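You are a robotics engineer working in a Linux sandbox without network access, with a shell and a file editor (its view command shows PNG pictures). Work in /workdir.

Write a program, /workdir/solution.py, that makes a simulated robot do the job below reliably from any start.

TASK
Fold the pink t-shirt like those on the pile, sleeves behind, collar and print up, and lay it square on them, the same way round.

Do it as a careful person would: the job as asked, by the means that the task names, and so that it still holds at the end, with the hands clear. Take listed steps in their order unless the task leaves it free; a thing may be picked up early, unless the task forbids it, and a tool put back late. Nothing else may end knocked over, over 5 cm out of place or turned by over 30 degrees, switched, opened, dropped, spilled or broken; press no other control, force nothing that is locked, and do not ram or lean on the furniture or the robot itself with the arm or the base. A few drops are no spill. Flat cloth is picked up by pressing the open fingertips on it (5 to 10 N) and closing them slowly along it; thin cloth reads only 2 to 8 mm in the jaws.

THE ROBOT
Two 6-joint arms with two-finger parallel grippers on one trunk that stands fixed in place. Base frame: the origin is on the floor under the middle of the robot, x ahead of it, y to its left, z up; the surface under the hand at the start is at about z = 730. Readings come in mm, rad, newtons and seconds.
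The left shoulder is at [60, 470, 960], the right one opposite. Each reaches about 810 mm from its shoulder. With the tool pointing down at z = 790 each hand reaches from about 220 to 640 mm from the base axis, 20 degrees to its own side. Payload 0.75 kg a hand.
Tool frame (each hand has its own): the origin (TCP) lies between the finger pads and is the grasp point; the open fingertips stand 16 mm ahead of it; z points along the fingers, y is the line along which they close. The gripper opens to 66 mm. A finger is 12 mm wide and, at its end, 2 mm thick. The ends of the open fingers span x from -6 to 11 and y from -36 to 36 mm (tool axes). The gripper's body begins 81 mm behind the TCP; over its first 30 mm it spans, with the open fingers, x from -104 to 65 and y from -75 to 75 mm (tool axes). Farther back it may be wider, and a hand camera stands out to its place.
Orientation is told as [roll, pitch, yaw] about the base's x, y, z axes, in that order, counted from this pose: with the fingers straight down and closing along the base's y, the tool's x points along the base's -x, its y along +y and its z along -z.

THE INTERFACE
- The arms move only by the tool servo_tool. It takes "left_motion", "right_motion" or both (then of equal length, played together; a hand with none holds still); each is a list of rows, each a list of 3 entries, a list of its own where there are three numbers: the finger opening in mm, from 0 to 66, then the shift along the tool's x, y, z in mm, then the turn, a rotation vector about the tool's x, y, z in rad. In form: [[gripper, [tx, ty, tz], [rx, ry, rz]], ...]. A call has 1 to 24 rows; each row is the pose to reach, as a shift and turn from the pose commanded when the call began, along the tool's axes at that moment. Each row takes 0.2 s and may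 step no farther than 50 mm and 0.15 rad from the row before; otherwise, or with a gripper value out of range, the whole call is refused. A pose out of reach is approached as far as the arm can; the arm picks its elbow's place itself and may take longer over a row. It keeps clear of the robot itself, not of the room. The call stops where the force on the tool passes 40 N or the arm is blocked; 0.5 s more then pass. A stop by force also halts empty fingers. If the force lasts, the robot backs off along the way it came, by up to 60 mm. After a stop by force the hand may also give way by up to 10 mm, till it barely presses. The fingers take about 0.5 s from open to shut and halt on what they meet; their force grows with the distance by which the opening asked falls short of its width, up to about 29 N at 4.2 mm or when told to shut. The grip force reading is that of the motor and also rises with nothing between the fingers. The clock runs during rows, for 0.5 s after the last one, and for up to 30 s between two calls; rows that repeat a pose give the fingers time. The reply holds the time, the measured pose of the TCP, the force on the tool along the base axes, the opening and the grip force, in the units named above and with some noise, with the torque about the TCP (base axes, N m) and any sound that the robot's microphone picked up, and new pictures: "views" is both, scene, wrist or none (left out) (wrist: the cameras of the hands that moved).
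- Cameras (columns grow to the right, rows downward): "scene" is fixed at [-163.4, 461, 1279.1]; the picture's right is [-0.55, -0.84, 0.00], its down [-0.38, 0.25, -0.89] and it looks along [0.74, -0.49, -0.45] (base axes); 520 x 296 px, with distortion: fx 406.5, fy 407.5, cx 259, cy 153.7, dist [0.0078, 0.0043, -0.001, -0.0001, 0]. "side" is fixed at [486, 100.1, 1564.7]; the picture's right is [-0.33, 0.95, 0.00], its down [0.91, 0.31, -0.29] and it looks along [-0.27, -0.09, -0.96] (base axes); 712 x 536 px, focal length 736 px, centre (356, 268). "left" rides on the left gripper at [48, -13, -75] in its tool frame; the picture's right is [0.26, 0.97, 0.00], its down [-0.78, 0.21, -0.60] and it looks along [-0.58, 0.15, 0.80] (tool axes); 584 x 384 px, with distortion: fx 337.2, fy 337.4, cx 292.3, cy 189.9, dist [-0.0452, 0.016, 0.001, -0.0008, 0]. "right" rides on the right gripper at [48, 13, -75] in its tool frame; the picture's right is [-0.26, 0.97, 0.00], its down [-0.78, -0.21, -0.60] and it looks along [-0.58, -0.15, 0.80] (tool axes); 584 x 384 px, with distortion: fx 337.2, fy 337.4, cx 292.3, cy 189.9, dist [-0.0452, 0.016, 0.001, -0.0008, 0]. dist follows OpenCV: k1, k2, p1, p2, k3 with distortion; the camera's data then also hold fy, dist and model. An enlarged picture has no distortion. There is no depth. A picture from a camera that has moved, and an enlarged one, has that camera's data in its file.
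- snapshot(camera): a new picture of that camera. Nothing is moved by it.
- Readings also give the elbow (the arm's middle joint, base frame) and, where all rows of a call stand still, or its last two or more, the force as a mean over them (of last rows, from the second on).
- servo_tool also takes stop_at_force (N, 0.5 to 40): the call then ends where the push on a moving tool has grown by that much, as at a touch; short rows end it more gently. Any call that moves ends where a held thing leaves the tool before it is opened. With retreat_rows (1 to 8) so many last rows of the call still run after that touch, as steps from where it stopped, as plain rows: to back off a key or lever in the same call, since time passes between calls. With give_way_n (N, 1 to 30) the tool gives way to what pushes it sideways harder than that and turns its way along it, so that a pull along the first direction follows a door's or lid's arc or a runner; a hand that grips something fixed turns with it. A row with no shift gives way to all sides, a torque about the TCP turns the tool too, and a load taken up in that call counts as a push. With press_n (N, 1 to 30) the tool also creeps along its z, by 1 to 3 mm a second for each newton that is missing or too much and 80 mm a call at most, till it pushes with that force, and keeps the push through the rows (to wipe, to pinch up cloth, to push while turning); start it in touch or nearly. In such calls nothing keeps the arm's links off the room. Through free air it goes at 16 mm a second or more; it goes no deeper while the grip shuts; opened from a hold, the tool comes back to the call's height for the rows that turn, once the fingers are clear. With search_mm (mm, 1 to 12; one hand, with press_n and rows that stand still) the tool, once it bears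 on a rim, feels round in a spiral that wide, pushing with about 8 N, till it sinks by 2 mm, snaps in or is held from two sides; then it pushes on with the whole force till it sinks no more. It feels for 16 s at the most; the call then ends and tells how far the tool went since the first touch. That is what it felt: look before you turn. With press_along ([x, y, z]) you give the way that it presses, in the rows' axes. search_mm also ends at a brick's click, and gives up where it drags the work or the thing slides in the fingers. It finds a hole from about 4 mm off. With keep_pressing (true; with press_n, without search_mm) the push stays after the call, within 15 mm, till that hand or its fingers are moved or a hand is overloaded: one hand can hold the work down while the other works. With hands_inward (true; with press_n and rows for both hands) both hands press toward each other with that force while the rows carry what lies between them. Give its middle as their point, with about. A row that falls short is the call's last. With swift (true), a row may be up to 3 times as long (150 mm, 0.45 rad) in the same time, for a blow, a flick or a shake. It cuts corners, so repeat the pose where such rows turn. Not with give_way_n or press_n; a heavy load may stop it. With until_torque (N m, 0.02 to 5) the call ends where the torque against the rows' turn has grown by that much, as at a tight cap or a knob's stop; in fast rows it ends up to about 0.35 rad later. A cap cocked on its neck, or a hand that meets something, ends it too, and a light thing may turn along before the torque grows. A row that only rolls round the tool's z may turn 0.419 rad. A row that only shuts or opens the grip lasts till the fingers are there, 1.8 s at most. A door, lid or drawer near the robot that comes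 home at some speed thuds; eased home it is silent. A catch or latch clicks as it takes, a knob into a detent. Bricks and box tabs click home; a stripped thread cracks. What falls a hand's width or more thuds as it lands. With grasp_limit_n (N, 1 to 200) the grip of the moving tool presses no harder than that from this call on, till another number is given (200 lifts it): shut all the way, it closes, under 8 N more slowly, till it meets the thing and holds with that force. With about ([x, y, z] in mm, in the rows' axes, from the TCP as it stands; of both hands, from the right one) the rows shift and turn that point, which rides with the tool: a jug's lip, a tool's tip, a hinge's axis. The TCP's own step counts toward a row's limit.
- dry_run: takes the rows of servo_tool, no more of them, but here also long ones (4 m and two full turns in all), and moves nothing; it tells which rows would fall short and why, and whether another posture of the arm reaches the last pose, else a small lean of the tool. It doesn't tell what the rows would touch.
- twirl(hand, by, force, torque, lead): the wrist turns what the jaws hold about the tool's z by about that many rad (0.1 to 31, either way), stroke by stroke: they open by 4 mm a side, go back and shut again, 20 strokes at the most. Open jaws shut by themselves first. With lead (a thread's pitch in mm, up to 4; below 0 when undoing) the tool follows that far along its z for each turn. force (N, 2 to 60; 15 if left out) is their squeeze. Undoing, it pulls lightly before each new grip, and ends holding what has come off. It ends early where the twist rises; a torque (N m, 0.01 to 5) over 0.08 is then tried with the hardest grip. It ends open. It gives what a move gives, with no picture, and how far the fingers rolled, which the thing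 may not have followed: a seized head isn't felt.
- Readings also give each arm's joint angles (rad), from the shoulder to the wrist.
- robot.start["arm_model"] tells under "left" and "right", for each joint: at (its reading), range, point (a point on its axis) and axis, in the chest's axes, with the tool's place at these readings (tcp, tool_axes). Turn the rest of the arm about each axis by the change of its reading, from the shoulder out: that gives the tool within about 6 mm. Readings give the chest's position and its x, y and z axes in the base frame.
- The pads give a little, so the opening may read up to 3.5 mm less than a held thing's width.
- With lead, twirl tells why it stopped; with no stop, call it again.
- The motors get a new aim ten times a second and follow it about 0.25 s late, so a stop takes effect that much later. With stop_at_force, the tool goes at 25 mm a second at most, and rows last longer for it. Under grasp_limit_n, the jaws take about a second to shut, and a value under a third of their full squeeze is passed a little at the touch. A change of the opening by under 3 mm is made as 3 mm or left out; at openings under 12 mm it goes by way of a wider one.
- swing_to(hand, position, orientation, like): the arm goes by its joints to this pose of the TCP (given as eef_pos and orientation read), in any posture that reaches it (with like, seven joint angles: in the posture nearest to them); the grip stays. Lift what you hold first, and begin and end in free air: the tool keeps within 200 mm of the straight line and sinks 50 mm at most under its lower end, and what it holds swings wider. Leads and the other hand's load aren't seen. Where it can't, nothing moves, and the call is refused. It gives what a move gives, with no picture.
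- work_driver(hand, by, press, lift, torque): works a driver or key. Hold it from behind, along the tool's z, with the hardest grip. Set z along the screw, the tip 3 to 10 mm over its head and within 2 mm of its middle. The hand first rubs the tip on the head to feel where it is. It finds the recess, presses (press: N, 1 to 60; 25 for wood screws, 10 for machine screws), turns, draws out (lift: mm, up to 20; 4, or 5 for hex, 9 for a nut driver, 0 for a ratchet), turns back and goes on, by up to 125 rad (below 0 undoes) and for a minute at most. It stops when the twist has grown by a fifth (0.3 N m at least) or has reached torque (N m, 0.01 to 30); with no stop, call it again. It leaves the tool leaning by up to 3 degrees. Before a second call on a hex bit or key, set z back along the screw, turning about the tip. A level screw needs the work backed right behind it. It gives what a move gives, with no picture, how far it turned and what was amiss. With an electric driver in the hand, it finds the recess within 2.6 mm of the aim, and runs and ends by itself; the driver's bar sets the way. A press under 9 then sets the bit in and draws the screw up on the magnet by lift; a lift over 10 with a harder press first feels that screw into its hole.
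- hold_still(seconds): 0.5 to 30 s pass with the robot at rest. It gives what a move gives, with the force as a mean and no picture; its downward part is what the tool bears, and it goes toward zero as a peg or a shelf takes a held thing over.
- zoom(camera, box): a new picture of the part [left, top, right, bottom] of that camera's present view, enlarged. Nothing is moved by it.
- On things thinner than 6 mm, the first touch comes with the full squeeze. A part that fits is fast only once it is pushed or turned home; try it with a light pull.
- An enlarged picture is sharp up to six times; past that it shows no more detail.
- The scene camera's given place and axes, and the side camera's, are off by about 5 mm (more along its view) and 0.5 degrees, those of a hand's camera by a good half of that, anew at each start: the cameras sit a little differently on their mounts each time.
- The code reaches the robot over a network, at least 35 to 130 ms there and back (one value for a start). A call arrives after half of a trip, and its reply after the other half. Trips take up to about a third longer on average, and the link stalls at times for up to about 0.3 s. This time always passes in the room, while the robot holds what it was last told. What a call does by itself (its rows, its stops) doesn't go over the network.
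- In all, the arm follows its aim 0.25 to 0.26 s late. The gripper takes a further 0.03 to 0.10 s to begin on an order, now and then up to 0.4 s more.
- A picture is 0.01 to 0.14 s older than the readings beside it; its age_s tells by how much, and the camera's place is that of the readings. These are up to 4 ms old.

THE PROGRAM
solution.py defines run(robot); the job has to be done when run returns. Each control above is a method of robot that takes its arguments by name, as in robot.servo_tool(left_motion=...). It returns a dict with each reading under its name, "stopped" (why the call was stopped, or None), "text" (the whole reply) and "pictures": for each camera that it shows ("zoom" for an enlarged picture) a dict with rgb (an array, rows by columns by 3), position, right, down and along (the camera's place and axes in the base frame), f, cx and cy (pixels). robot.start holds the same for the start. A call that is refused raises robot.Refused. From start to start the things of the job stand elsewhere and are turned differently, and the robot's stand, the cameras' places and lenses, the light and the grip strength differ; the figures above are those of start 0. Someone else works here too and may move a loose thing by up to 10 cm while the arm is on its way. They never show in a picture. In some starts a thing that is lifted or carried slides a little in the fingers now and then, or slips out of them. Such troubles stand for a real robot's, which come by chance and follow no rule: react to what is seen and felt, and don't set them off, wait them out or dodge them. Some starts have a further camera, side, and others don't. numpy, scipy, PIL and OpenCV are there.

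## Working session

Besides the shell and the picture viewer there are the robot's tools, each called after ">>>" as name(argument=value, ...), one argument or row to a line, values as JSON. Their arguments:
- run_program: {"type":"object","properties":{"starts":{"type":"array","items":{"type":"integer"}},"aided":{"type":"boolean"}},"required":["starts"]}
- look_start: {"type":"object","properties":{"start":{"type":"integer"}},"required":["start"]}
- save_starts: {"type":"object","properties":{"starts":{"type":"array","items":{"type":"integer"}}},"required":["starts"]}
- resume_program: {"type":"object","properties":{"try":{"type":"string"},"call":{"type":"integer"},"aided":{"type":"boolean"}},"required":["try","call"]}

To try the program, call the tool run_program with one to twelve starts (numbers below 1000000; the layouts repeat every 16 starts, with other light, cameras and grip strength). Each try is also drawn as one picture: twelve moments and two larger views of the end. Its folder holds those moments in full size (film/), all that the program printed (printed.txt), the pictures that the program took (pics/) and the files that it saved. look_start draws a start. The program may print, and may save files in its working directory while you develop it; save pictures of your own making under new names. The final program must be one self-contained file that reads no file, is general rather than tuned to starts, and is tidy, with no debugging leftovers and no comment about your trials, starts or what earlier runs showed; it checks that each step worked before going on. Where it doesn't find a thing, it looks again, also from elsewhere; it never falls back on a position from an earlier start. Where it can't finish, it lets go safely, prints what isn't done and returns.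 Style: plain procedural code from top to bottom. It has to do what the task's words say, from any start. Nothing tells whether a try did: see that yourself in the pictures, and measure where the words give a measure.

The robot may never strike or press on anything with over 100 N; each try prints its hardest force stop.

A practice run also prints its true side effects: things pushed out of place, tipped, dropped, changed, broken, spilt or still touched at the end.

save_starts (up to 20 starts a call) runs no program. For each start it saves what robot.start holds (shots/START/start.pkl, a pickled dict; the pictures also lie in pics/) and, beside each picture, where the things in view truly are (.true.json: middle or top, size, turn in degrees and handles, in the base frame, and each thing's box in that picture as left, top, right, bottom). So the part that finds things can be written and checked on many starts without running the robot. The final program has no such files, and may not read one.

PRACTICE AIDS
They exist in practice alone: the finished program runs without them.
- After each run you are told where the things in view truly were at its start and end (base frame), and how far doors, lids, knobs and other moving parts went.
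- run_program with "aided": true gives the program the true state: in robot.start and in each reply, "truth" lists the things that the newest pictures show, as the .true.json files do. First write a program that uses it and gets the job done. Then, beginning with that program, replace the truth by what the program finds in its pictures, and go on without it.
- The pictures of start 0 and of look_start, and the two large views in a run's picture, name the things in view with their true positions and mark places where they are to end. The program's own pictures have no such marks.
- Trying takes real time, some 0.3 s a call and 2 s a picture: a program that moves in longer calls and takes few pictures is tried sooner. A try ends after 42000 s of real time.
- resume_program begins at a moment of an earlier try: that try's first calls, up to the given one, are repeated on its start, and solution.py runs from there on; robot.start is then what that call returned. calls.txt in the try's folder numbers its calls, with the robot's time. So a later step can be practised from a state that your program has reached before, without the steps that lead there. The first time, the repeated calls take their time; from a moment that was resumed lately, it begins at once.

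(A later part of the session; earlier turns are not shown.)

```bash
cd /workdir; sed -n 420,930p dev/core_075.py
```

```text
    pixel = np.where(pixel[..., 2:] > 1, pixel[..., :2] / np.maximum(pixel[..., 2:], 1), -9)
    return cv2.remap(image.astype(np.float32), pixel.astype(np.float32), None, cv2.INTER_LINEAR)


def evidence(views, colour, height):
    """A map of the table: above 0 where the colour is seen, below 0 where something else is."""
    total, points = np.zeros(GRID.shape[:2], np.float32), above(GRID, height)
    for view in views:
        offset = points - camera_place(view, state.errors)[0]
        votes = np.where(view.hidden, 0, 2.0 * view.colours[colour] - 1)
        total += read_off(view, votes, points) * offset[..., 2] ** 2 / (offset ** 2).sum(-1)
    return total


def zones(shirt, points, margin):
    """Which points lie on the plain cloth, on the print, and in a band round the shirt."""
    distance = outside(shirt, points)
    from_print = np.linalg.norm(points - spot(shirt, PRINT_U), axis=-1) - PRINT_RADIUS
    return (distance < -margin) & (from_print > margin), from_print < -margin, (distance > margin) & (distance < margin + 35)


def search(views, colour, shirt, spread):
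    """The place and heading, within spread of the shirt's, at which its shape fits best."""
    seen = np.clip(evidence(views, colour, shirt.height), -1, 1)
    seen = cv2.copyMakeBorder(seen, 64, 64, 64, 64, cv2.BORDER_CONSTANT)
    points = np.stack(np.meshgrid(*[np.arange(-64, 65) * CELL] * 2, indexing="ij"), -1)
    best = (-np.inf, shirt)
    for heading in shirt.heading + np.arange(-spread, spread + 1, 3):
        cloth, _, band = zones(shirt._replace(x=0, y=0, heading=heading), points, 0)
        score = cv2.matchTemplate(seen, cloth.astype(np.float32) - band.astype(np.float32), cv2.TM_CCORR)
        x, y = GRID[np.unravel_index(score.argmax(), score.shape)]
        if score.max() > best[0]:
            best = (score.max(), shirt._replace(x=x, y=y, heading=wrapped(heading)))
    return best[1]


def refine(views, colour, shirt):
    """Fit the shirt's place and heading, and the folds of the pink one, to the edges in the views."""
    points, noise = map(np.concatenate, zip(*[landing(view, edge_rays(view, colour), shirt.height, state.errors) for view in views]))
    names = ["x", "y", "heading"]
    if colour == "pink":
        names += ["width", "taper"] * (shirt.folds > 0) + ["start"] * int(shirt.folds == 0 or is_packet(shirt))
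    begin = values = np.array([getattr(shirt, name) for name in names], float)

    def misfit(values):
        return np.r_[outside(shirt._replace(**dict(zip(names, values))), points) / noise, (values - begin) / 30]

    for scale in (10, 5, 2, 1):
        values = optimize.least_squares(misfit, values, loss="cauchy", f_scale=scale, max_nfev=25).x
    return shirt._replace(**dict(zip(names, values)))


def agreement(views, colour, shirt, margin=12):
    """The share of the shirt that is in view, and the share of it and round it that looks wrong."""
    seen = evidence(views, colour, shirt.height)
    cloth, _, band = zones(shirt, GRID, margin)
    wrong = (cloth & (seen < -0.2)).sum() + (band & (seen > 0.2)).sum()
    in_view = (cloth & (abs(seen) > 0.2)).sum()
    return in_view / max(cloth.sum(), 1), wrong / (in_view + 50)


def view_pose(hand, point, yaw, height, tilt):
    """A pose from which the hand's camera sees the point between the fingertips."""
    tilts, rolls = (grid.ravel() for grid in np.meshgrid(np.arange(-40, 41, 5), np.arange(-40, 41, 5)))
    tools = Rotation.from_euler("ZYX", np.c_[np.full(len(tilts), yaw), -tilts, rolls], degrees=True).as_matrix() @ DOWNWARD
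    sight = tools @ [-0.38, 0.14 * HANDS[hand], 0.91]
    tips = point + sight * ((height + 90) / np.minimum(sight[:, 2], -0.3))[:, None] - tools @ [48, -13 * HANDS[hand], -91]
    best = np.argmin(strain(hand, tips, tools) ** 2 + ((tilts - tilt) / 20) ** 2 + (rolls / 20) ** 2)
    return tips[best], tools[best]


def look_at(points, height, turn, tilt=-12):
    """Move the hands to where their cameras see these points, and take pictures."""
    goals = {hand: view_pose(hand, point, -HANDS[hand] * (90 - turn), height, tilt) for hand, point in points.items()}
    if len(goals) == 2:
        crowding = max(310 - (goals["left"][0][1] - goals["right"][0][1]), 0)
        goals = {hand: (tip + [0, HANDS[hand] * crowding / 2, 0], tool) for hand, (tip, tool) in goals.items()}
    move(goals, OPEN)
    return take_views(points)


def calibrate(views, shirt):
    """Fit the errors of the cameras and arms, and the flat shirt's place, to its outline in all views."""
    likely = {camera: np.r_[CAMERA_ERRORS, ARM_ERRORS] if camera in HANDS else 1.5 * CAMERA_ERRORS for camera in state.errors}
    cuts = np.cumsum([3] + [len(sizes) for sizes in likely.values()])
    rays = [edge_rays(view, "pink")[::2] for view in views]

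    def unpack(values):
        place, *parts = np.split(values, cuts[:-1])
        moved = shirt._replace(x=shirt.x + 30 * place[0], y=shirt.y + 30 * place[1], heading=shirt.heading + 5 * place[2])
        return moved, {camera: part * sizes for (camera, sizes), part in zip(likely.items(), parts)}

    def misfit(values, scale):
        moved, errors = unpack(values)
        points, noise = map(np.concatenate, zip(*[landing(view, ray, shirt.height, errors) for view, ray in zip(views, rays)]))
        miss = outside(moved, points) / noise / scale
        return np.r_[np.sign(miss) * np.sqrt(np.log1p(miss ** 2)) * min(scale, 2), values]

    values = np.zeros(cuts[-1])
    for scale in (15, 5, 2, 1):
        values = optimize.least_squares(misfit, values, args=(scale,), max_nfev=12, ftol=1e-3).x
    shirt, state.errors = unpack(values)
    return shirt


def survey():
    """Find the flat shirt; looking at it from several sides also tells how the arms misread."""
    views = take_views(state.errors)
    for _ in range(3):
        shirt = search(views, "pink", FLAT, 45)
        centre = np.clip((shirt.x, shirt.y), (350, -200), (550, 250))
        views = []
        for turn, height, tilt, shift in ((100, 330, -8, 100), (45, 360, -5, 60), (-10, 340, -12, 60)):
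            views += look_at({hand: above(centre + (0, side * shift), 0) for hand, side in HANDS.items()}, height, turn, tilt)
        views += take_views(["scene"])
        shirt = calibrate(views, search(views, "pink", shirt, 12))
        shares = [agreement([view], "pink", shirt, 8) for view in views if view.camera in HANDS]
        if agreement(views, "pink", shirt)[0] > 0.7 and max(wrong for _, wrong in shares) < 0.06:
            return shirt
        state.errors = {camera: 0 * errors for camera, errors in state.errors.items()}
    raise Trouble("the pink t-shirt wasn't found lying flat")


def find(colour, expected, hands=tuple(HANDS), spread=30, tolerance=0.1, turn=0):
    """Look for a shirt of one of the expected shapes, from elsewhere too if need be."""
    shirt = expected[0]
    for swing, height, widening in ((0, 330, 1), (40, 380, 2), (-20, 380, 2)):
        centre, apart = np.clip(middle_of(shirt), (300, -640), (560, 250)), 55 * (len(hands) - 1)
        views = look_at({hand: above(centre + (0, HANDS[hand] * apart), shirt.height) for hand in hands}, height, turn + swing)
        views += take_views(["scene"] if len(hands) == 2 else [])
        fits = [refine(views, colour, search(views, colour, shape, spread * widening)) for shape in expected]
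        shirt = min(fits, key=lambda fit: agreement(views, colour, fit)[1])
        in_view, wrong = agreement(views, colour, shirt)
        if in_view > 0.65 and wrong < tolerance:
            return shirt
        if in_view < 0.15:
            shirt = expected[0]
    raise Trouble("the %s doesn't lie as expected" % ("pink t-shirt" if colour == "pink" else "pile"))


def still_there(colour, shirt, hands):
    """Whether the shirt lies where it did, as seen from close by or else by a look from above."""
    if agreement(take_views([*hands, "scene"]), colour, shirt, 15)[1] < 0.12:
        return True
    poses, gap = {hand: pose(hand) for hand in hands}, max(state.gap[hand] for hand in hands)
    if not lies_at(find(colour, [shirt], hands), middle_of(shirt), shirt.heading, 12, 4):
        return False
    move(poses, gap)
    return True


def is_pleated(packet):
    """Whether a line of shade crosses the plain cloth between the folded shirt's print and collar."""
    points = above(spot(packet, *np.mgrid[350:386, -60:61]), packet.height)
    shades = [np.median(np.log1p(read_off(view, view.light, points)), 0)
              for view in take_views(HANDS) if read_off(view, ~view.hidden, points).mean() > 0.9]
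    return any(np.ptp(ndimage.gaussian_filter1d(shade, 2) - ndimage.gaussian_filter1d(shade, 10)) > 0.13 for shade in shades)


def find_pile():
    views = take_views(["right", "scene"])
    guess = search(views, "green", FOLDED, 45)
    in_view, wrong = agreement(views, "green", guess, 25)
    return find("green", [guess if in_view > 0.1 and wrong < 0.3 else FOLDED], ["right"], spread=90)


# ---------------------------------------------------------------- handling

def sliding_grips(shirt, goal):
    """Two places to press on, and tool axes, that stay within reach while the shirt slides to goal."""
    width = (shirt.width if shirt.folds else 165) - 28
    u, v, yaw, tilt = (grid.ravel() for grid in np.meshgrid(
        np.linspace(50, 380, 12), np.linspace(-width, width, 8), (-30, 0, 30), (-20, 0, 12, 24), indexing="ij"))
    costs, tools = {}, {}
    turn = goal.heading - shirt.heading
    for hand, side in HANDS.items():
        begin = yaw - side * 70 - turn / 2
        cost = (tilt / 24) ** 2 + (yaw / 60) ** 2
        for share in np.linspace(0, 1, 5):
            between = Shirt(*(a + (b - a) * share for a, b in zip(shirt, goal)))
            cost += strain(hand, above(spot(between, u, v), -15), tool_axes(begin + turn * share, tilt)) ** 2 / 10
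        best = cost.reshape(-1, 12).argmin(1) + np.arange(0, len(u), 12)
        costs[hand], tools[hand] = cost[best], tool_axes(begin[best], tilt[best])
    u, v = u[::12], v[::12]
    total = costs["left"][:, None] + costs["right"]
    total += (np.hypot(u[:, None] + u - 2 * MIDDLE, v[:, None] + v) / 60) ** 2
    total += (np.maximum(260 - np.hypot(u[:, None] - u, v[:, None] - v), 0) / 30) ** 2
    total += 10 * ((abs(v[:, None]) < 25) | (abs(v) < 25) | (v[:, None] * v > 0))
    for lying in (shirt, goal):
        places = spot(lying, u, v)
        total += (np.maximum(60 - (places[:, None, 1] - places[:, 1]), 0) / 10) ** 2
    chosen = np.unravel_index(total.argmin(), total.shape)
    return {hand: (spot(shirt, u[k], v[k]), tools[hand][k]) for hand, k in zip(HANDS, chosen)}


def carry_along(hands, begin, shifts, turns, stretch=0, **options):
    """Move the hands as one body: they turn about the point begin while it shifts, and draw apart by the share stretch."""
    centre, spins = np.r_[begin, 0], turned(np.outer(np.radians(turns), UP))
    scales = 1 + np.outer(np.linspace(0, stretch, len(turns)), [1, 1, 0])
    play({hand: [(centre + np.r_[shift, 0] + spin @ (pose(hand)[0] - centre) * scale, spin @ pose(hand)[1], state.gap[hand])
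                 for shift, spin, scale in zip(shifts, spins, scales)] for hand in hands}, **options)


def press(hands, newtons):
    """Options for a move in which these hands keep pressing straight down."""
    down = np.mean([-UP @ pose(hand)[1] for hand in hands], 0)
    return {"press_n": newtons, "press_along": (down / np.linalg.norm(down)).tolist()}


def press_down(grips, gap, height, newtons):
    """Set the fingertips on the cloth, till they sink no farther."""
    descend(grips, gap, height + 8)
    for _ in range(3):
        before = {hand: pose(hand)[0][2] for hand in grips}
        set_fingers(grips, [gap] * 3, **press(grips, newtons))
        if all(before[hand] - pose(hand)[0][2] < 7 for hand in grips):
            return


def slide_shirt(shirt, place, heading):
    """Slide and turn the shirt on the table under both hands' fingertips."""
    for _ in range(4):
        if lies_at(shirt, place, heading, 30, 8):
            return shirt
        goal = placed(shirt, place, heading)
        grips = sliding_grips(shirt, goal)
        hover(grips, 24)
        if still_there("pink", shirt, HANDS):
            press_down(grips, 24, shirt.height, 5)
            way, turn = place - middle_of(shirt), heading - shirt.heading
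            shares = eased(max(abs(turn) / 7, np.linalg.norm(way) / 15))
            carry_along(HANDS, middle_of(shirt), np.outer(1 - (1 - shares) ** 2, way), shares * turn, stretch=0.06, **press(HANDS, 5))
            shift_by(dict.fromkeys(HANDS, 70 * UP), step=35)
            shirt = goal
        shirt = find("pink", [shirt])
    raise Trouble("the pink t-shirt couldn't be turned")


def thickness(hand):
    """What the fingers hold, as a firm grip would read it."""
    return state.reply[hand + "_grip_width"] - 0.05 * max(25 - state.reply[hand + "_gripper_force"], 0)


def work_fingers(hands, gaps, drift, newtons):
    """Open or close the pressing fingers; the hands shift by drift for each mm that the fingers close."""
    play({hand: [(pose(hand)[0] + np.r_[drift, 0] * (state.gap[hand] - gap) + pose(hand)[1][:, 0] * 0.1 * row, pose(hand)[1], gap)
                 for row, gap in enumerate(gaps)] for hand in hands}, grasp_limit_n=25, **press(hands, newtons))


def holding(hands):
    return all(thickness(hand) > 1.4 for hand in hands)


def pinch(grips, gap, least, height, newtons, drift=np.zeros(2)):
    """Press the open fingertips on the cloth, close them and lift a little; tell whether they hold it."""
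    hands = list(grips)
    press_down(grips, gap, height, newtons)
    for attempt in range(3):
        work_fingers(hands, [*range(gap - 5, 7, -5), 5, 0, 0], drift, min(newtons + 2 * attempt, 10))
        hands = [hand for hand in hands if thickness(hand) < least]
        if not hands or attempt == 2 or (attempt == 1 and not holding(hands)):
            break
        work_fingers(hands, np.linspace(0, gap, 5)[1:], drift, 3)
        set_fingers(hands, [gap] * 3, **press(hands, min(newtons + 2 * attempt + 2, 10)))
    if holding(grips):
        play({hand: [(pose(hand)[0] + UP * rise, pose(hand)[1], 0) for rise in (10, 22, 34)] for hand in grips})
    if holding(grips):
        return True
    let_go(grips, gap)
    return False


def fold_side(shirt):
    """Lift the next side along its fold line, let the flap hang, and lay the shirt back on top of it."""
    side, gap = (1, -1)[shirt.folds], 44
    at_hem, at_shoulder, fall = SIDE_FOLDS[shirt.folds]
    reach, lift = fall[0]
    rise = [(0, 15), (8, 40), (0.35 * reach, 0.72 * lift), (0.8 * reach, lift), (reach, lift)]
    for attempt in range(4):
        ends = {"left": (396 - 6 * attempt, at_shoulder), "right": (shirt.start + 22 + 6 * attempt, at_hem)}
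        inward = -side * direction(shirt.heading + 90)
        places = {hand: spot(shirt, u, side * (v + gap / 2)) for hand, (u, v) in ends.items()}
        grips = {hand: (xy, level_tool(hand, xy, shirt.heading - 90 - 90 * HANDS[hand])) for hand, xy in places.items()}
        hover(grips, gap)
        shapes = [shirt]
        if still_there("pink", shirt, HANDS) and pinch(grips, gap, 2.5, shirt.height, 6, inward / 2):
            slack = max(shirt.start, 0)
            line = {hand: spot(shirt, u + HANDS[hand] * slack / 2, side * v) for hand, (u, v) in ends.items()}
            for corners, lean in ((rise, RISE_LEAN), (fall, FALL_LEAN)):
                follow({hand: np.array([above(line[hand] + inward * d, z) for d, z in curve(corners, 28)]) for hand in HANDS},
                       {hand: leaned(tool, heading_of(inward), lean) for hand, (_, tool) in grips.items()})
            let_go(HANDS)
            shapes.insert(0, shirt._replace(folds=shirt.folds + 1, start=0, height=10))
        seen = find("pink", shapes)
        if seen.folds > shirt.folds and seen.width < 115:
            return seen
        shirt = seen if seen.folds == shirt.folds else placed(shirt, middle_of(seen), seen.heading)
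    raise Trouble("a side of it didn't fold under")


def draw_pile():
    """Slide the pile under the right hand's fingertips to where both hands reach over it."""
    for _ in range(5):
        pile, centre = state.pile, middle_of(state.pile)
        if lies_at(pile, PILE_PLACE, PILE_HEADING, 22, 9):
            return
        grips = {"right": (centre, level_tool("right", centre, pile.heading + 60))}
        hover(grips, OPEN, PILE_HEIGHT)
        if still_there("green", pile, list(grips)):
            state.home = state.home or pile
            press_down(grips, OPEN, PILE_HEIGHT, 9)
            way, turn = (PILE_PLACE - centre) * 1.03, PILE_HEADING - pile.heading
            shares = eased(max(np.linalg.norm(way) / 18, abs(turn) / 5))
            carry_along(grips, centre, np.outer(shares, way), shares * turn, **press(grips, 9))
            shift_by({"right": 70 * UP}, step=35)
            pile = placed(pile, PILE_PLACE, PILE_HEADING)
        state.pile = find("green", [pile], ["right"], spread=45)
    if not lies_at(state.pile, PILE_PLACE, PILE_HEADING, 45, 20):
        raise Trouble("the pile couldn't be drawn within reach")


def carry_strip(corners, apart, step, tilt, lean, per_call=24):
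    """Take the strip's fold through corners of (place, height, heading), held at v = apart on either side."""
    points = curve([(*xy, height, heading) for xy, height, heading in corners], step)
    places, heights, headings = points[:, :2], points[:, 2], points[:, 3]
    tips = {hand: np.c_[places + side * apart * direction(headings + 90), TABLE + heights] for hand, side in HANDS.items()}
    tools = {hand: leaned(tool_axes(headings[-1] - side * 90, tilt), headings[-1], lean) for hand, side in HANDS.items()}
    follow(tips, tools, per_call=per_call)


def lift_strip(shirt):
    """Pinch the strip where it is to fold in half and raise it a little; tell where it lay and is held."""
    gap = 50
    for _ in range(4):
        held = shirt._replace(heading=shirt.heading + GRIP_TURN)
        grips = {hand: (spot(held, HALF_FOLD, side * max(held.width - 45, 41)), tool_axes(held.heading - side * 90, PINCH_TILT))
                 for hand, side in HANDS.items()}
        hover(grips, gap)
        if not still_there("green", state.pile, ["right"]):
            state.pile = find_pile()
            draw_pile()
        elif still_there("pink", shirt, HANDS) and pinch(grips, gap, 4.4, shirt.height, 7):
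            apart = np.linalg.norm(pose("left")[0] - pose("right")[0]) / 2 + STRETCH
            low, high = ((spot(held, HALF_FOLD + along), height, held.heading) for along, height in ((0, 20), (24, 130)))
            carry_strip([low, high], apart, 30, PINCH_TILT + 4, 4)
            if holding(HANDS):
                return held, apart
            carry_strip([high, low], apart, 30, PINCH_TILT, 0)
            let_go(HANDS)
        shirt = find("pink", [shirt])
    raise Trouble("it couldn't be lifted by its middle")


def lay_on_pile(shirt):
    """Lift the strip by its middle and lay it on the pile, from the collar end to the fold."""
    shirt, apart = lift_strip(shirt)
    pile = state.pile
    rise = [(spot(shirt, HALF_FOLD + along), height, shirt.heading) for along, height in ((24, 130), (40, 220), (40, 300), (40, 327))]
    top, landed, low, down = ((spot(pile, PACKET_MIDDLE + along), PILE_HEIGHT + height, pile.heading) for along, height in LANDING)
    carry_strip([*rise, top], apart, 30, HANG_TILT, 12)
    if not holding(HANDS):
        raise Trouble("it slipped out of the fingers")
    carry_strip([top, landed], apart, 15, HANG_TILT, 12, per_call=2)
    carry_strip([landed, low], apart, 24, HANG_TILT, 12, per_call=4)
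    carry_strip([low, down], apart, 18, PINCH_TILT, 12, per_call=3)
    let_go(HANDS)
    state.pile, state.top = pile._replace(height=PILE_HEIGHT + 22), "pink"
    neaten(pile)


def square_up(pile):
    """Nudge both sides of the folded shirt in line with the pile's, with the fingers wide apart and then close."""
    def beside(v):
        return {hand: (spot(pile, PACKET_MIDDLE + 47, side * v), tool_axes(pile.heading - side * 90, 18)) for hand, side in HANDS.items()}

    for gap in (46, 16):
        hover(beside(140), gap, PILE_HEIGHT)
        descend(beside(140), gap, 37)
        for stops in ([(115, 37)] * 2, [(92, 37)] * 2, [(92, 37)] * 2, [(107, 40), (127, 52), (132, 90), (132, 130)]):
            play({hand: [(above(beside(v)[hand][0], height), beside(v)[hand][1], gap) for v, height in stops] for hand in HANDS})


def smooth(packet):
    """Stroke the folded shirt's chest outward with both hands."""
    gap, height, u = 40, PILE_HEIGHT + 10, 400
    grips = {hand: (spot(packet, u, side * 45), tool_axes(packet.heading - side * 90, PINCH_TILT)) for hand, side in HANDS.items()}
    hover(grips, gap, height)
    press_down(grips, gap, height, 3)
    carry_along(HANDS, spot(packet, u), np.zeros((6, 2)), np.zeros(6), stretch=0.9, **press(HANDS, 3))
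    shift_by(dict.fromkeys(HANDS, 70 * UP), step=35)


def neaten(pile):
    """Square up the folded shirt, and smooth it if it shows a pleat."""
    for attempt in range(3):
        if attempt:
            smooth(state.pile)
        square_up(pile)
        state.pile = find("pink", [state.pile], tolerance=0.25)
        if not lies_at(state.pile, middle_of(pile), pile.heading, 25, 15):
            raise Trouble("it came to lie askew")
        if not is_pleated(state.pile):
            return
    raise Trouble("a pleat stays in it")


def push_plan(pile, side):
    """A push on one side of the pile, along a gentle curve toward its home, and what it leaves to do."""
    normal, depth = pile.heading + side, 92 if side % 180 else 114
    centre, shares = middle_of(pile), eased(11)

    def path(values):
        steps = np.diff(shares, prepend=0) * values[0]
        bends = np.repeat(values[1:], 3) * steps
        return np.cumsum(direction(normal + np.cumsum(bends) - bends / 2) * steps[:, None], 0), np.cumsum(bends)

    def miss(values):
        shifts, turns = path(values)
        return np.r_[(centre + shifts[-1] - middle_of(state.home)) / 15, (pile.heading + turns[-1] - state.home.heading) / 8, 3 * values[1:]]

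    fit = optimize.least_squares(miss, [50, 0, 0, 0, 0], bounds=([5] + [-0.24] * 4, [520] + [0.24] * 4), x_scale=[1000, 1, 1, 1, 1])
    shifts, turns = path(fit.x)
    contact = centre - depth * direction(normal) - 95 * fit.x[1:].mean() * direction(normal + 90)
    begin = contact - 28 * direction(normal)
    spins = turned(np.outer(np.radians(turns), UP))
    tips = np.vstack([above(begin, 8), above(centre + shifts, 8) + spins @ np.r_[contact - centre, 0]])
    tilts = np.arange(28, -1, -2)
    tools = np.concatenate([tool_axes(normal, tilts), tool_axes(normal + 180, -tilts)])
    strains = strain("right", tips[:, None], np.concatenate([tools[None], spins[:, None] @ tools])).max(0)
    best = np.argmin(strains + np.tile(28 - tilts, 2) / 4)
    return SimpleNamespace(begin=begin, contact=contact, tool=tools[best], shifts=shifts, turns=turns, normal=normal,
                           cost=fit.cost + (strains[best] / 12) ** 2 + (side > 0))


def push_pile(pile):
    """Push the pile toward its home with the right hand's two fingertips; tell where it should be now."""
    push = min((push_plan(pile, side) for side in (-90, 0, 90, 180)), key=lambda plan: plan.cost)
    grips = {"right": (push.begin, push.tool)}
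    hover(grips, OPEN, 30)
    descend(grips, OPEN, 11)
    if pose("right")[0][2] > TABLE + 25:
        shift_by({"right": 90 * UP})
        return pile
    play({"right": [(above(xy, 11), push.tool, OPEN) for xy in np.linspace(push.begin, push.contact, 3)[1:]]})
    rows = np.linspace(0, 11, max(round(np.linalg.norm(push.shifts[-1]) / 16), 3))
    x, y, turns = (np.interp(rows, range(12), column) for column in (*push.shifts.T, push.turns))
    carry_along(grips, middle_of(pile), np.c_[x, y], turns, per_call=8)
    back = np.r_[direction(push.normal + turns[-1]) * -30, 0]
    follow({"right": pose("right")[0] + np.array([back / 2, back, back + 45 * UP, back + 90 * UP])})
    return placed(pile, middle_of(pile) + push.shifts[-1], pile.heading + turns[-1])


def put_pile_back():
    if state.home is None:
        return
    pile, place = state.pile, middle_of(state.home)
    for attempt in range(5):
        if lies_at(pile, place, state.home.heading, 20 + 4 * attempt, 14 + 3 * attempt):
            return
        pile = find(state.top, [push_pile(pile)], ["right"], spread=21, tolerance=0.25, turn=140)
    if not lies_at(pile, place, state.home.heading, 42, 26):
        raise Trouble("it didn't follow the pushes")


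def work_place(shirt, pile):
    """Where the flat shirt can turn clear of the wall and the pile."""
    corners = spot(pile, np.linspace(MIDDLE, 449, 9), 105)
    room = np.sqrt(np.maximum(295 ** 2 - (corners[:, 0] - 400) ** 2, 0))
    return np.array([400, np.clip(max((corners[:, 1] + room).max(), min(shirt.y + 90, 40)), -40, 140)])


def fold_and_stack():
    shirt = survey()
    state.wall = spot(shirt, 449)[0] + 35
    state.pile = find_pile()
    if shirt.y < -45:
        shirt = slide_shirt(shirt, np.array([min(shirt.x, 440), 20]), shirt.heading)
    shirt = slide_shirt(shirt, work_place(shirt, state.pile), 90)
    shirt = fold_side(fold_side(shirt))
    shirt = slide_shirt(shirt, STRIP_PLACE, STRIP_HEADING)
    draw_pile()
    lay_on_pile(shirt)


def stand_clear():
    """Lower and let go of any cloth still held, and take the hands up and to their sides."""
    shut = [hand for hand in HANDS if state.gap[hand] == 0]
    if shut:
        shift_by({hand: UP * min(TABLE + 100 - pose(hand)[0][2], 0) for hand in shut})
        let_go(shut, OPEN)
    low = [hand for hand in HANDS if pose(hand)[0][2] < TABLE + 140]
    if low:
        shift_by({hand: UP * (TABLE + 150 - pose(hand)[0][2]) for hand in low})
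    move({hand: (np.array([330, 380 * side, 1020.0]), tool_axes(-side * 60)) for hand, side in HANDS.items()})


def run(robot):
    state.robot, state.reply, state.wall = robot, robot.start, 680
    state.gap = dict.fromkeys(HANDS, OPEN)
    state.errors = {"left": np.zeros(15), "right": np.zeros(15), "scene": np.zeros(6)}
    state.pile, state.home, state.top = None, None, "green"
    for step, failure in ((fold_and_stack, "The pink t-shirt isn't folded square on the pile"),
                          (stand_clear, "The hands aren't clear"),
                          (put_pile_back, "The pile isn't back in its place"),
                          (stand_clear, "The hands aren't clear")):
        try:
            step()
        except (Trouble, robot.Refused) as trouble:
            print("%s: %s." % (failure, trouble))
```

```bash
cd /workdir/dev; cat mk.sh; echo ----; cat tail.py; echo ----; cat xs.py; echo ----; cat own.py; echo ---; cat cm.py; echo ---; cat me.py
```

```text
#!/bin/bash
# mk.sh RUN_startN xfile "dict(...)" : builds a resume program
[ -f st_$1.py ] || python3 rs.py $1 > st_$1.py
(cat core.py tail.py st_$1.py $2; echo "V=$3"; echo "globals().update(V); VARIANTS={k:V for k in range(-1,16)}") > ../solution.py
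----


# ================= DEV =================
import traceback, time
LAY=[(451,90),(463,142),(446,-35),(424,12),(428,103),(497,-88),(465,115),(463,129),(417,-122),(440,121),(424,167),(464,-64),(481,138),(499,-105),(449,-34),(453,50)]
_log=open('log.txt','w')
def LOG(*a): print('%5.1f'%state.reply['time_s'],*a,file=_log,flush=True)
def fmt(x):
    if isinstance(x,Shirt): return 'S(%s)'%','.join('%.0f'%v for v in x)
    if isinstance(x,np.ndarray) and x.size<16: return str(np.round(x).astype(int).tolist()).replace(' ','')
    if isinstance(x,(float,np.floating)): return '%.2f'%x
    if isinstance(x,(tuple,list)): return '('+','.join(fmt(v) for v in x[:6] if not isinstance(v,SimpleNamespace))+')'
    if isinstance(x,dict): return '{'+','.join(k[0]+fmt(v[0] if isinstance(v,tuple) else v) for k,v in x.items())+'}'
    return str(x)[:20]
def hands_txt(): return ' '.join(f"{h[0]}{fmt(pose(h)[0])}w{state.reply[h+'_grip_width']}/{state.reply[h+'_gripper_force']:.0f}F{fmt(np.array(state.reply[h+'_ft_force']))}" for h in HANDS)
def side(tag):
    try: r=state.robot.snapshot(camera='side')
    except Exception: r=state.robot.snapshot(camera='scene')
    for t in r.get('truth') or []:
        if 'pink' in t['name']: LOG('  TRUE',tag,fmt(np.array(t['own_corners']+[t['neck']])),fmt(np.array(t['centre'])),int(t['top_z']))
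        elif 'folded' in t['name'] and 'green' in t['name']: LOG('  TRUE green',fmt(np.array(t['centre'])),t.get('turn',t.get('yaw')))
def wrap(name,before=None,after=None,args=True):
    f=globals()[name]
    def g(*a,**k):
        if before: before(*a,**k)
        r=f(*a,**k)
        LOG(name,fmt(a) if args else '','->',fmt(r if r is not None else state.pile))
        if after: after(*a,**k)
        return r
    globals()[name]=g
class Spy:
    def __init__(s,r): s.r=r; s.start=r.start; s.Refused=r.Refused
    def __getattr__(s,n): return getattr(s.r,n)
    def servo_tool(s,**k):
        r=s.r.servo_tool(**k); state.reply=r
        ex=[l for l in r['text'].split('\n') if not l.startswith(('time_s','left_','right_','chest','left joints','right joints'))]
        LOG('    .',max(len(k.get(h+'_motion') or []) for h in HANDS),'P' if 'press_n' in k else '',hands_txt(),*([r['stopped'],ex] if ex or r['stopped'] else []))
        return r
def layout(robot):
    for t in robot.start.get('truth') or []:
        if 'pink' in t['name']: return int(np.argmin(np.linalg.norm(np.array(LAY)-t['centre'][:2],axis=1)))
    return -1
_run=run
def run(robot):
    L=layout(robot); state.reply=robot.start
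    V=VARIANTS.get(L,{}); globals().update(V); print('L',L,{k:(v if k not in ('RISE','FALL') else v[1]) for k,v in V.items() if k!='FALL'})
    for n in('agreement','search','refine','calibrate'): wrap(n)
    for n in('survey','find_pile','slide_shirt','fold_side','draw_pile','lay_on_pile','push_pile','stand_clear'): wrap(n,after=lambda *a,n=n,**k:side(n))
    wrap('carry_strip',after=lambda *a,**k:[LOG('  lean',[fmt(np.degrees(lean_and_yaw(h,pose(h)[1]))) for h in HANDS]),side('carry')],args=False); wrap('pinch'); wrap('let_go',before=lambda *a,**k:FILM and state.reply['left_eef_pos'][2]>765 and [side('held'),state.robot.snapshot(camera='scene')])
    for f in EXTRA: f()
    try: (resumed if 'resumed' in globals() else _run)(Spy(robot))
    except Exception as e: traceback.print_exc(file=_log); print('ERR',repr(e))
    LOG('ERRORS',{k:np.round(v,5).tolist() for k,v in state.errors.items()}); LOG('errors',*[fmt(np.r_[e[:3],np.degrees(e[3:6]),e[6:9],np.degrees(e[9:])]) for e in state.errors.values()])
    print('t',state.reply['time_s'])
FILM=True; EXTRA=[]; VARIANTS={}
def restore(robot):
    state.robot,state.reply=robot,robot.start; state.errors={k:np.array(v) for k,v in ERR.items()}; state.wall=spot(FLAT0,449)[0]+35
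    state.gap={h:(min(robot.start[h+'_grip_width'],66) if robot.start[h+'_grip_width']>12 else 0) for h in HANDS}
def clear(tag):
    move({'left':(np.array([330,330,1020.]),tool_axes(-60)),'right':(np.array([300,-470,1020.]),tool_axes(30))}); side(tag)
def zoom_at(p,r=190,cam='scene'):
    q=state.robot.snapshot(camera=cam)['pictures'][cam]
    d=np.array(p)-q['position']; z=d@q['along']; u,v=q['f']*(d@q['right'])/z+q['cx'],q['f']*(d@q['down'])/z+q['cy']; k=r*q['f']/z; H,W=np.shape(q['rgb'])[:2]
    try: state.robot.zoom(camera=cam,box=[int(max(u-k,0)),int(max(v-k,0)),int(min(u+k,W-1)),int(min(v+k,H-1))])
    except Exception as e: LOG('zoom',e)
----
def carry2(corners, apart, step, tilts, leans, per_call=24, toes=(0,0)):
    points = curve([(*xy, height, heading) for xy, height, heading in corners], step)
    places, heights, headings = points[:, :2], points[:, 2], points[:, 3]
    tips = {hand: np.c_[places + side * apart * direction(headings + 90), TABLE + heights] for hand, side in HANDS.items()}
    tools = {hand: leaned(tool_axes(headings[-1] - side * (90+o), t), headings[-1], l) for (hand, side),t,l,o in zip(HANDS.items(),tilts,leans,toes)}
    follow(tips, tools, per_call=per_call)
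def rep(tag):
    r=state.robot.snapshot(camera='scene'); t=[t for t in r['truth'] if 'pink' in t['name']]
    if not t: t=[t for t in state.robot.snapshot(camera='left')['truth'] if 'pink' in t['name']]
    a,b=pose('left')[0],pose('right')[0]; ev=(a-b)[:2]/np.linalg.norm((a-b)[:2]); D=np.array(t[0]['own_corners']+[t[0]['neck']])-(a+b)/2
    print(tag,' '.join(n+fmt(np.array([d[:2]@ev,d[:2]@[ev[1],-ev[0]],d[2]])) for n,d in zip(('hL','hR','sR','sL','n'),D)))
def resumed(robot):
    restore(robot); pile=state.pile=PILE; held=STRIP._replace(heading=STRIP.heading+GRIP_TURN); apart=np.linalg.norm(pose('left')[0]-pose('right')[0])/2+STRETCH
    last=(spot(held,HALF_FOLD),20,held.heading); rep('pinched')
    for along,h,tl,tr,lean in RISE:
        p=(spot(held,HALF_FOLD+along),h,held.heading); carry2([last,p],apart,SPEED,(tl,tr),(lean,lean)); last=p; rep(h)
    P=[(spot(pile,PACKET_MIDDLE+a),PILE_HEIGHT+h,pile.heading) for a,h in LANDING]
    carry2([last,(last[0],327,last[2]),P[0]],apart,30,*TL[0]); rep('top')
    for k,((tilts,leans),step,n) in enumerate(zip(TL,(15,24,18),(2,4,3))): carry2(P[k:k+2],apart,step,tilts,leans,n)
    rep('down'); let_go(HANDS); clear('stand_clear')
SPEED=30; TL=[((49,49),(12,12)),((49,49),(12,12)),((36,36),(12,12))]; FILM=False
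----
# own.py RUNS -> size and bulge along the packet's own sides, from the two wrist views after laying
from cm import *
import cm
def own(m,U,V):
    pts=np.c_[U[m],V[m]]; angs=np.arange(-15,15.1,.5)
    rot=lambda a:np.c_[pts@direction(a),pts@direction(a+90)]
    a=min(angs,key=lambda a:np.prod(np.ptp(rot(a),axis=0))); P=rot(a); r=np.round(P[:,0]).astype(int)
    rows=[k for k in np.unique(r) if (r==k).sum()>120]; Lf=np.array([P[r==k,1].max() for k in rows]); Rt=np.array([P[r==k,1].min() for k in rows])
    return 'own %+3.0f° %3.0fx%3.0f out %2.0f,%2.0f fill %.2f'%(a,np.ptp(P[:,1]),np.ptp(P[:,0]),Lf.max()-np.median(Lf),np.median(Rt)-Rt.min(),len(P)/np.prod(np.ptp(P,axis=0)))
t0=cm.text; cm.text=lambda m,U,V:re.sub(r' w \S+','',t0(m,U,V))+' ; '+own(m,U,V)
if __name__=='__main__':
    ds=[d for run in sys.argv[1].split(',') for d in sorted(glob.glob(f'/workdir/runs/{run}*'),key=lambda d:int(d.split('start')[1]))]
    with ProcessPoolExecutor(4) as ex: R=list(ex.map(cm.one,ds))
    for t,_ in R: print(t.split('|')[0])
    ims=[x[0] for _,x in R]; c=6
    while len(ims)%c: ims.append(ims[0]*0)
    Image.fromarray(np.vstack([np.hstack(ims[i:i+c]) for i in range(0,len(ims),c)])).save('a.png')
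---
# cm.py RUN [truth file] -> packet measures of a clean run from its own wrist pictures; a.png
import sys,os,pickle
from vw import *
from PIL import Image
from concurrent.futures import ProcessPoolExecutor
def plane(p,view,frame,z):
    U,V=np.meshgrid(np.arange(150,-151,-1.),np.arange(150,-151,-1.),indexing='ij')
    xy=np.array(frame[:2])+U[...,None]*direction(frame[2])+V[...,None]*direction(frame[2]+90)
    pos,ax=camera_place(view,state.errors); P=(np.dstack([xy,0*U+z])-pos)@ax@view.lens.T; X,Y=(P[...,0]/P[...,2]).astype('f4'),(P[...,1]/P[...,2]).astype('f4')
    rgb=cv2.undistort(np.array(p['rgb'],np.uint8),view.lens,np.array(p.get('dist',[0]*5),float))
    return cv2.remap(rgb,X,Y,cv2.INTER_LINEAR),cv2.remap(view.colours['pink'].astype('f4'),X,Y,cv2.INTER_LINEAR)>.5,U,V
def solid(m):
    lab,n=ndimage.label(ndimage.binary_closing(m,iterations=2)); return ndimage.binary_fill_holes(lab==(1+np.argmax(np.bincount(lab.ravel())[1:]) if n else 0))
def text(m,U,V):
    rows=[i for i in range(301) if m[i].sum()>120]
    if not rows: return 'no packet'
    Lf=np.array([V[i][m[i]].max() for i in rows]); Rt=np.array([V[i][m[i]].min() for i in rows]); W=Lf-Rt; near,far=U[m].min(),U[m].max(); bw=Lf.max()-Rt.min()
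    return 'size %3.0fx%3.0f w %3.0f/%3.0f edges L%+3.0f R%+3.0f N%+3.0f F%+3.0f out %2.0f,%2.0f'%(bw,far-near,W[-30],np.median(W),Lf.max()-94.5,-Rt.min()-94.5,-near-114.5,far-114.5,Lf.max()-np.median(Lf),np.median(Rt)-Rt.min())
def boxed(im,nm):
    im=im.copy()
    for k,col in((0,(0,0,255)),(25,(255,0,0))): cv2.rectangle(im,(int(55.5-k),int(35.5-k)),(int(244.5+k),int(264.5+k)),col,1)
    cv2.putText(im,nm,(3,296),0,.42,(200,0,0)); return im
def one(d):
    n=d.split('start')[1]; fs=[f for f in sorted(glob.glob(d+'/pics/*.png')) if '/000_' not in f]; cam=[f[:-4].split('_')[-1] for f in fs]
    state.wall=700; state.errors={"left": np.zeros(15), "right": np.zeros(15), "scene": np.zeros(6)}
    V=[view_of(f,d) for f in fs[:10]]; calibrate(V[3:],search(V[3:],'pink',search(V[:3],'pink',FLAT,45),12))
    high=lambda i:json.load(open(fs[i][:-4]+'.json'))['position'][2]>1020
    k=max(i for i in range(len(fs)-2) if cam[i:i+3]==['left','right','scene'] and high(i) and high(i+1))
    j=max(i for i in range(k) if cam[i]=='right' and high(i) and cam[i-1]!='left' and cam[i+1]!='scene')
    v=[view_of(fs[j],d)]; pile=refine(v,'green',search(v,'green',placed(FOLDED,PILE_PLACE,PILE_HEADING),45)); fr=(*middle_of(pile),pile.heading)
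    (a,ma,U,Vv),(b,mb,_,_)=[plane(loadpic(fs[i]),view_of(fs[i],d),fr,784) for i in(k,k+1)]
    m=solid(np.where(Vv>0,ma,mb)); t=text(m,U,Vv); ims=[boxed(np.where((Vv>0)[...,None],a,b),n+' laid')]
    if n in TRUTH:
        x,y,h=TRUTH[n]; i=max(i for i in range(len(fs)) if cam[i]=='right' and high(i))
        c,mc,_,_=plane(loadpic(fs[i]),view_of(fs[i],d),(x,y,h+90),786); t+=' | end '+text(solid(mc),U,Vv); ims.append(boxed(c,n+' end'))
    return n+' '+t,ims
TRUTH={}
if os.path.exists('truth.txt'):
    for l in open('truth.txt'): w=l.split(); TRUTH[w[0]]=tuple(map(float,w[1:]))
if __name__=='__main__':
    ds=[d for run in sys.argv[1].split(',') for d in sorted(glob.glob(f'/workdir/runs/{run}*'),key=lambda d:int(d.split('start')[1]))]
    with ProcessPoolExecutor(4) as ex: R=list(ex.map(one,ds))
    for t,_ in R: print(t)
    ims=[i for _,x in R for i in x]; c=6
    while len(ims)%c: ims.append(ims[0]*0)
    Image.fromarray(np.vstack([np.hstack(ims[i:i+c]) for i in range(0,len(ims),c)])).save('a.png')
---
# me.py RUN[,RUN..] [stage[:n]] -> packet measures in the pile's frame from the side camera; a.png with upright views
import sys,glob,re,json,numpy as np,cv2
from util import *
from scipy import ndimage
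def frames(d,stage):
    L=open(d+'/log.txt').read().split('\n'); fs=[f for f in sorted(glob.glob(d+'/pics/*_side.png')) if '/000_' not in f]
    T=[i for i,l in enumerate(L) if ' TRUE ' in l and 'green' not in l]; g=None
    for k,i in enumerate(T):
        if 'TRUE green' in L[i+1]: v=L[i+1].split(); g=np.array(json.loads(v[3])[:2],float),float(v[4])+90
        w=L[i].split()
        if re.fullmatch(stage,w[2]) and k<len(fs) and g: yield w[2],fs[k],g,np.array(json.loads(w[3]),float),int(w[5])
def measure(f,g,C,top,z=786):
    p=loadpic(f); a=np.radians(g[1]); E=np.array([[np.cos(a),np.sin(a)],[-np.sin(a),np.cos(a)]])
    U,V=np.meshgrid(np.arange(150,-151,-1.),np.arange(150,-151,-1.),indexing='ij'); P=np.dstack([g[0]+np.dstack([U,V])@E,0*U+z])-p['position']
    D=P@p['along']; X,Y=p['f']*(P@p['right'])/D+p['cx'],p['f']*(P@p['down'])/D+p['cy']
    im=cv2.remap(np.array(p['rgb'],np.uint8),X.astype('f4'),Y.astype('f4'),cv2.INTER_LINEAR); ok=im.sum(2)>0
    r=cv2.GaussianBlur(im.astype('f4'),(0,0),1)+4; red,yel=np.log(r[...,0]/r[...,1]),np.log(r[...,1]/r[...,2]); rim=ok&((abs(U)>142)|(abs(V)>142))
    red-=np.median(red[rim]); yel-=np.median(yel[rim]); m=((red-1.3*np.maximum(yel-.04,0)>.15) if z>780 else (red<-.1))&ok
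    lab,n=ndimage.label(m); m=ndimage.binary_fill_holes(lab==(1+np.argmax(np.bincount(lab.ravel())[1:]) if n else 0)); cut=(ndimage.binary_dilation(m,iterations=3)&~ok).any()
    rows=[i for i in range(301) if m[i].sum()>120]; Lf=np.array([V[i][m[i]].max() for i in rows]); Rt=np.array([V[i][m[i]].min() for i in rows]); W=Lf-Rt
    near,far=U[m].min(),U[m].max(); bw=Lf.max()-Rt.min(); n=(C[4,:2]-g[0])@E.T
    txt='size %3.0fx%3.0f w %3.0f/%3.0f/%3.0f edges L%+3.0f R%+3.0f N%+3.0f F%+3.0f out %2.0f,%2.0f fill %.2f neck %3.0f,%3.0f h%d%s'%(bw,far-near,W[-30],np.median(W),W.max(),Lf.max()-94.5,-Rt.min()-94.5,-near-114.5,far-114.5,Lf.max()-np.median(Lf),np.median(Rt)-Rt.min(),m.sum()/bw/(far-near),*n,top-772,' CUT'*int(cut))
    for k,col in((0,(0,0,255)),(25,(255,0,0))): cv2.rectangle(im,(int(55.5-k),int(35.5-k)),(int(244.5+k),int(264.5+k)),col,1)
    return txt,im
if __name__=='__main__':
    stage,*nth=(sys.argv[2] if len(sys.argv)>2 else 'stand_clear:0').split(':'); ims=[]
    for run in sys.argv[1].split(','):
        for d in sorted(glob.glob(f'/workdir/runs/{run}*'),key=lambda d:int(d.split('start')[1])):
            F=list(frames(d,stage)); F=[F[int(nth[0])]] if nth and F else F
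            for tag,f,g,C,top in F:
                t,im=measure(f,g,C,top); nm=d.split('/')[-1].replace('start',''); note=open(d+'/printed.txt').readline().strip().replace("'",'').split('{')[-1][:-1].replace(' ','').replace('_TILT','')[:44]
                print(nm,'' if nth else tag,t,note); cv2.putText(im,nm+' '+('' if nth else tag),(3,296),0,.42,(200,0,0)); ims.append(im)
    c=min(6,len(ims))
    while len(ims)%c: ims.append(ims[0]*0)
    Image.fromarray(np.vstack([np.hstack(ims[i:i+c]) for i in range(0,len(ims),c)])).save('/workdir/dev/a.png')
```

```bash
cd /workdir/runs/083_start130; grep -n "push_pile\|out of reach\|stand_clear\|TRUE green" log.txt | tail -30 | cut -c1-330; cat printed.txt
```

```text
189:159.7 stand_clear () -> S(266,-182,17,2,90,4,234,64)
190:159.7   TRUE stand_clear [[421,-99,774],[456,-171,776],[404,-94,794],[408,-125,778],[476,-113,773]] [365,-151,788] 818
191:159.7   TRUE green [386,-148,761] -70.0
201:176.0 push_pile (S(266,-182,17,2,90,4,234,64)) -> S(325,-593,28,2,90,4,234,64)
202:176.0   TRUE push_pile [[475,-462,774],[523,-526,776],[458,-460,794],[467,-489,778],[532,-465,773]] [429,-522,788] 818
203:176.0   TRUE green [449,-516,761] -59.0
211:188.4     . 6  l[401,379,1019]w65.9/0F[-1,0,1] r[566,-439,815]w65.9/0F[-7,-2,1] None ['right hand out of reach, approached as far as the arm can: row 2 (row 2: joint 6 at its end (1 is at the shoulder); short by 13.0 mm and 0.157 rad)']
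212:189.2     . 5  l[401,379,1019]w65.9/0F[-1,0,0] r[566,-439,814]w65.9/0F[-7,-1,2] None ['right hand out of reach, approached as far as the arm can: row 1 (row 1: joint 6 at its end (1 is at the shoulder); short by 10.0 mm and 0.122 rad)']
213:189.9     . 6  l[401,379,1019]w65.9/0F[0,0,0] r[565,-439,813]w65.9/0F[-6,-2,1] None ['right hand out of reach, approached as far as the arm can: row 1 (row 1: joint 6 at its end (1 is at the shoulder); short by 13.0 mm and 0.122 rad)']
214:190.7     . 5  l[401,379,1019]w65.9/0F[-1,0,0] r[565,-439,811]w65.9/0F[-7,-2,1] None ['right hand out of reach, approached as far as the arm can: row 1 (row 1: joint 6 at its end (1 is at the shoulder); short by 14.0 mm and 0.122 rad)']
216:192.3 push_pile (S(347,-567,29,2,84,13,229,64)) -> S(347,-567,29,2,84,13,229,64)
217:192.3   TRUE push_pile [[475,-462,774],[523,-526,776],[458,-460,794],[467,-489,778],[532,-465,773]] [429,-522,788] 818
218:192.3   TRUE green [449,-516,761] -59.0
227:210.8     . 7  l[401,380,1018]w65.9/0F[-1,-1,-1] r[568,-441,815]w65.9/0F[-7,-2,1] None ['right hand out of reach, approached as far as the arm can: row 2 (row 2: joint 6 at its end (1 is at the shoulder); short by 9.0 mm and 0.105 rad)']
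228:211.5     . 5  l[401,380,1018]w65.9/0F[0,0,1] r[567,-440,814]w65.9/0F[-6,-1,2] None ['right hand out of reach, approached as far as the arm can: row 1 (row 1: joint 6 at its end (1 is at the shoulder); short by 9.0 mm and 0.122 rad)']
229:212.3     . 6  l[401,380,1018]w65.9/0F[0,0,-1] r[567,-440,814]w65.9/0F[-6,-1,0] None ['right hand out of reach, approached as far as the arm can: row 1 (row 1: joint 6 at its end (1 is at the shoulder); short by 13.0 mm and 0.122 rad)']
230:213.1     . 5  l[401,380,1018]w65.9/0F[-1,0,0] r[567,-439,812]w65.9/0F[-5,0,2] None ['right hand out of reach, approached as far as the arm can: row 1 (row 1: joint 6 at its end (1 is at the shoulder); short by 13.0 mm and 0.122 rad)']
232:214.7 push_pile (S(347,-568,29,2,84,13,228,64)) -> S(347,-568,29,2,84,13,228,64)
233:214.7   TRUE push_pile [[475,-462,774],[523,-526,776],[458,-460,794],[467,-489,778],[532,-465,773]] [429,-522,788] 818
234:214.7   TRUE green [449,-516,761] -59.0
243:233.2     . 7  l[401,380,1018]w65.9/0F[0,0,-1] r[568,-440,818]w65.9/0F[-7,-2,0] None ['right hand out of reach, approached as far as the arm can: row 2 (row 2: joint 6 at its end (1 is at the shoulder); short by 8.0 mm and 0.105 rad)']
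244:233.9     . 5  l[401,380,1018]w65.9/0F[1,0,0] r[568,-439,817]w65.9/0F[-3,-1,1] None ['right hand out of reach, approached as far as the arm can: row 1 (row 1: joint 6 at its end (1 is at the shoulder); short by 11.0 mm and 0.122 rad)']
245:234.7     . 6  l[401,380,1018]w65.9/0F[0,1,1] r[567,-439,815]w65.9/0F[-7,-2,1] None ['right hand out of reach, approached as far as the arm can: row 1 (row 1: joint 6 at its end (1 is at the shoulder); short by 14.0 mm and 0.122 rad)']
246:235.5     . 5  l[401,380,1018]w65.9/0F[0,0,0] r[566,-438,814]w65.9/0F[-5,0,0] None ['right hand out of reach, approached as far as the arm can: row 1 (row 1: joint 6 at its end (1 is at the shoulder); short by 14.0 mm and 0.122 rad)']
248:237.1 push_pile (S(346,-568,29,2,84,13,228,64)) -> S(346,-568,29,2,84,13,228,64)
249:237.1   TRUE push_pile [[475,-462,774],[523,-526,776],[458,-460,794],[467,-489,778],[532,-465,773]] [429,-522,788] 818
250:237.1   TRUE green [449,-516,761] -59.0
258:249.7 stand_clear () -> S(266,-182,17,2,90,4,234,64)
259:249.7   TRUE stand_clear [[475,-462,774],[523,-526,776],[458,-460,794],[467,-489,778],[532,-465,773]] [429,-522,788] 818
260:249.7   TRUE green [449,-516,761] -59.0
L 2 {}
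t 249.7
```

```bash
cd /workdir/runs; for d in 083_start*; do python3 - "$d" <<'E'
import sys,re,json,numpy as np
d=sys.argv[1]
L=[l.split() for l in open(d+'/log.txt') if 'TRUE green' in l]
a,b=L[0],L[-1]
D=np.array(json.loads(b[3]))-json.loads(a[3])
print(d,a[3],a[4],'->',D[:2],round(np.hypot(*D[:2])),float(b[4])-float(a[4]),'pushes',sum('push_pile (' in l for l in open(d+'/log.txt')))
E
done; ls 075_start154; cat ../dev/truth.txt | tail -12
```

```text
083_start130 [422,-545,761] -60.0 -> [27 29] 40 1.0 pushes 4
083_start131 [439,-446,761] -109.0 -> [17  1] 17 3.0 pushes 1
083_start135 [440,-347,761] -86.0 -> [7 2] 7 -1.0 pushes 1
083_start137 [495,-423,761] -115.0 -> [-5  6] 8 14.0 pushes 1
083_start139 [453,-517,761] -89.0 -> [21 12] 24 1.0 pushes 1
083_start141 [474,-528,761] -60.0 -> [25 17] 30 1.0 pushes 1
083_start145 [475,-313,761] -61.0 -> [11  2] 11 2.0 pushes 1
083_start147 [439,-445,761] -109.0 -> [23  1] 23 8.0 pushes 1
083_start148 [378,-385,761] -91.0 -> [21 -1] 21 -2.0 pushes 1
083_start152 [430,-580,761] -84.0 -> [28 13] 31 0.0 pushes 1
083_start159 [434,-475,761] -78.0 -> [23 13] 26 0.0 pushes 1
083_start165 [502,-547,761] -69.0 -> [23 10] 25 0.0 pushes 1
calls.txt
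film
film.png
pics
printed.txt
solution.py
154 388 -300 -104
155 475 -509 -89
156 532 -377 -97
157 483 -530 -62
158 388 -447 -100
159 459 -466 -79
160 429 -330 -92
161 474 -315 -60
162 427 -529 -59
163 448 -444 -103
164 384 -391 -94
165 520 -536 -69
```

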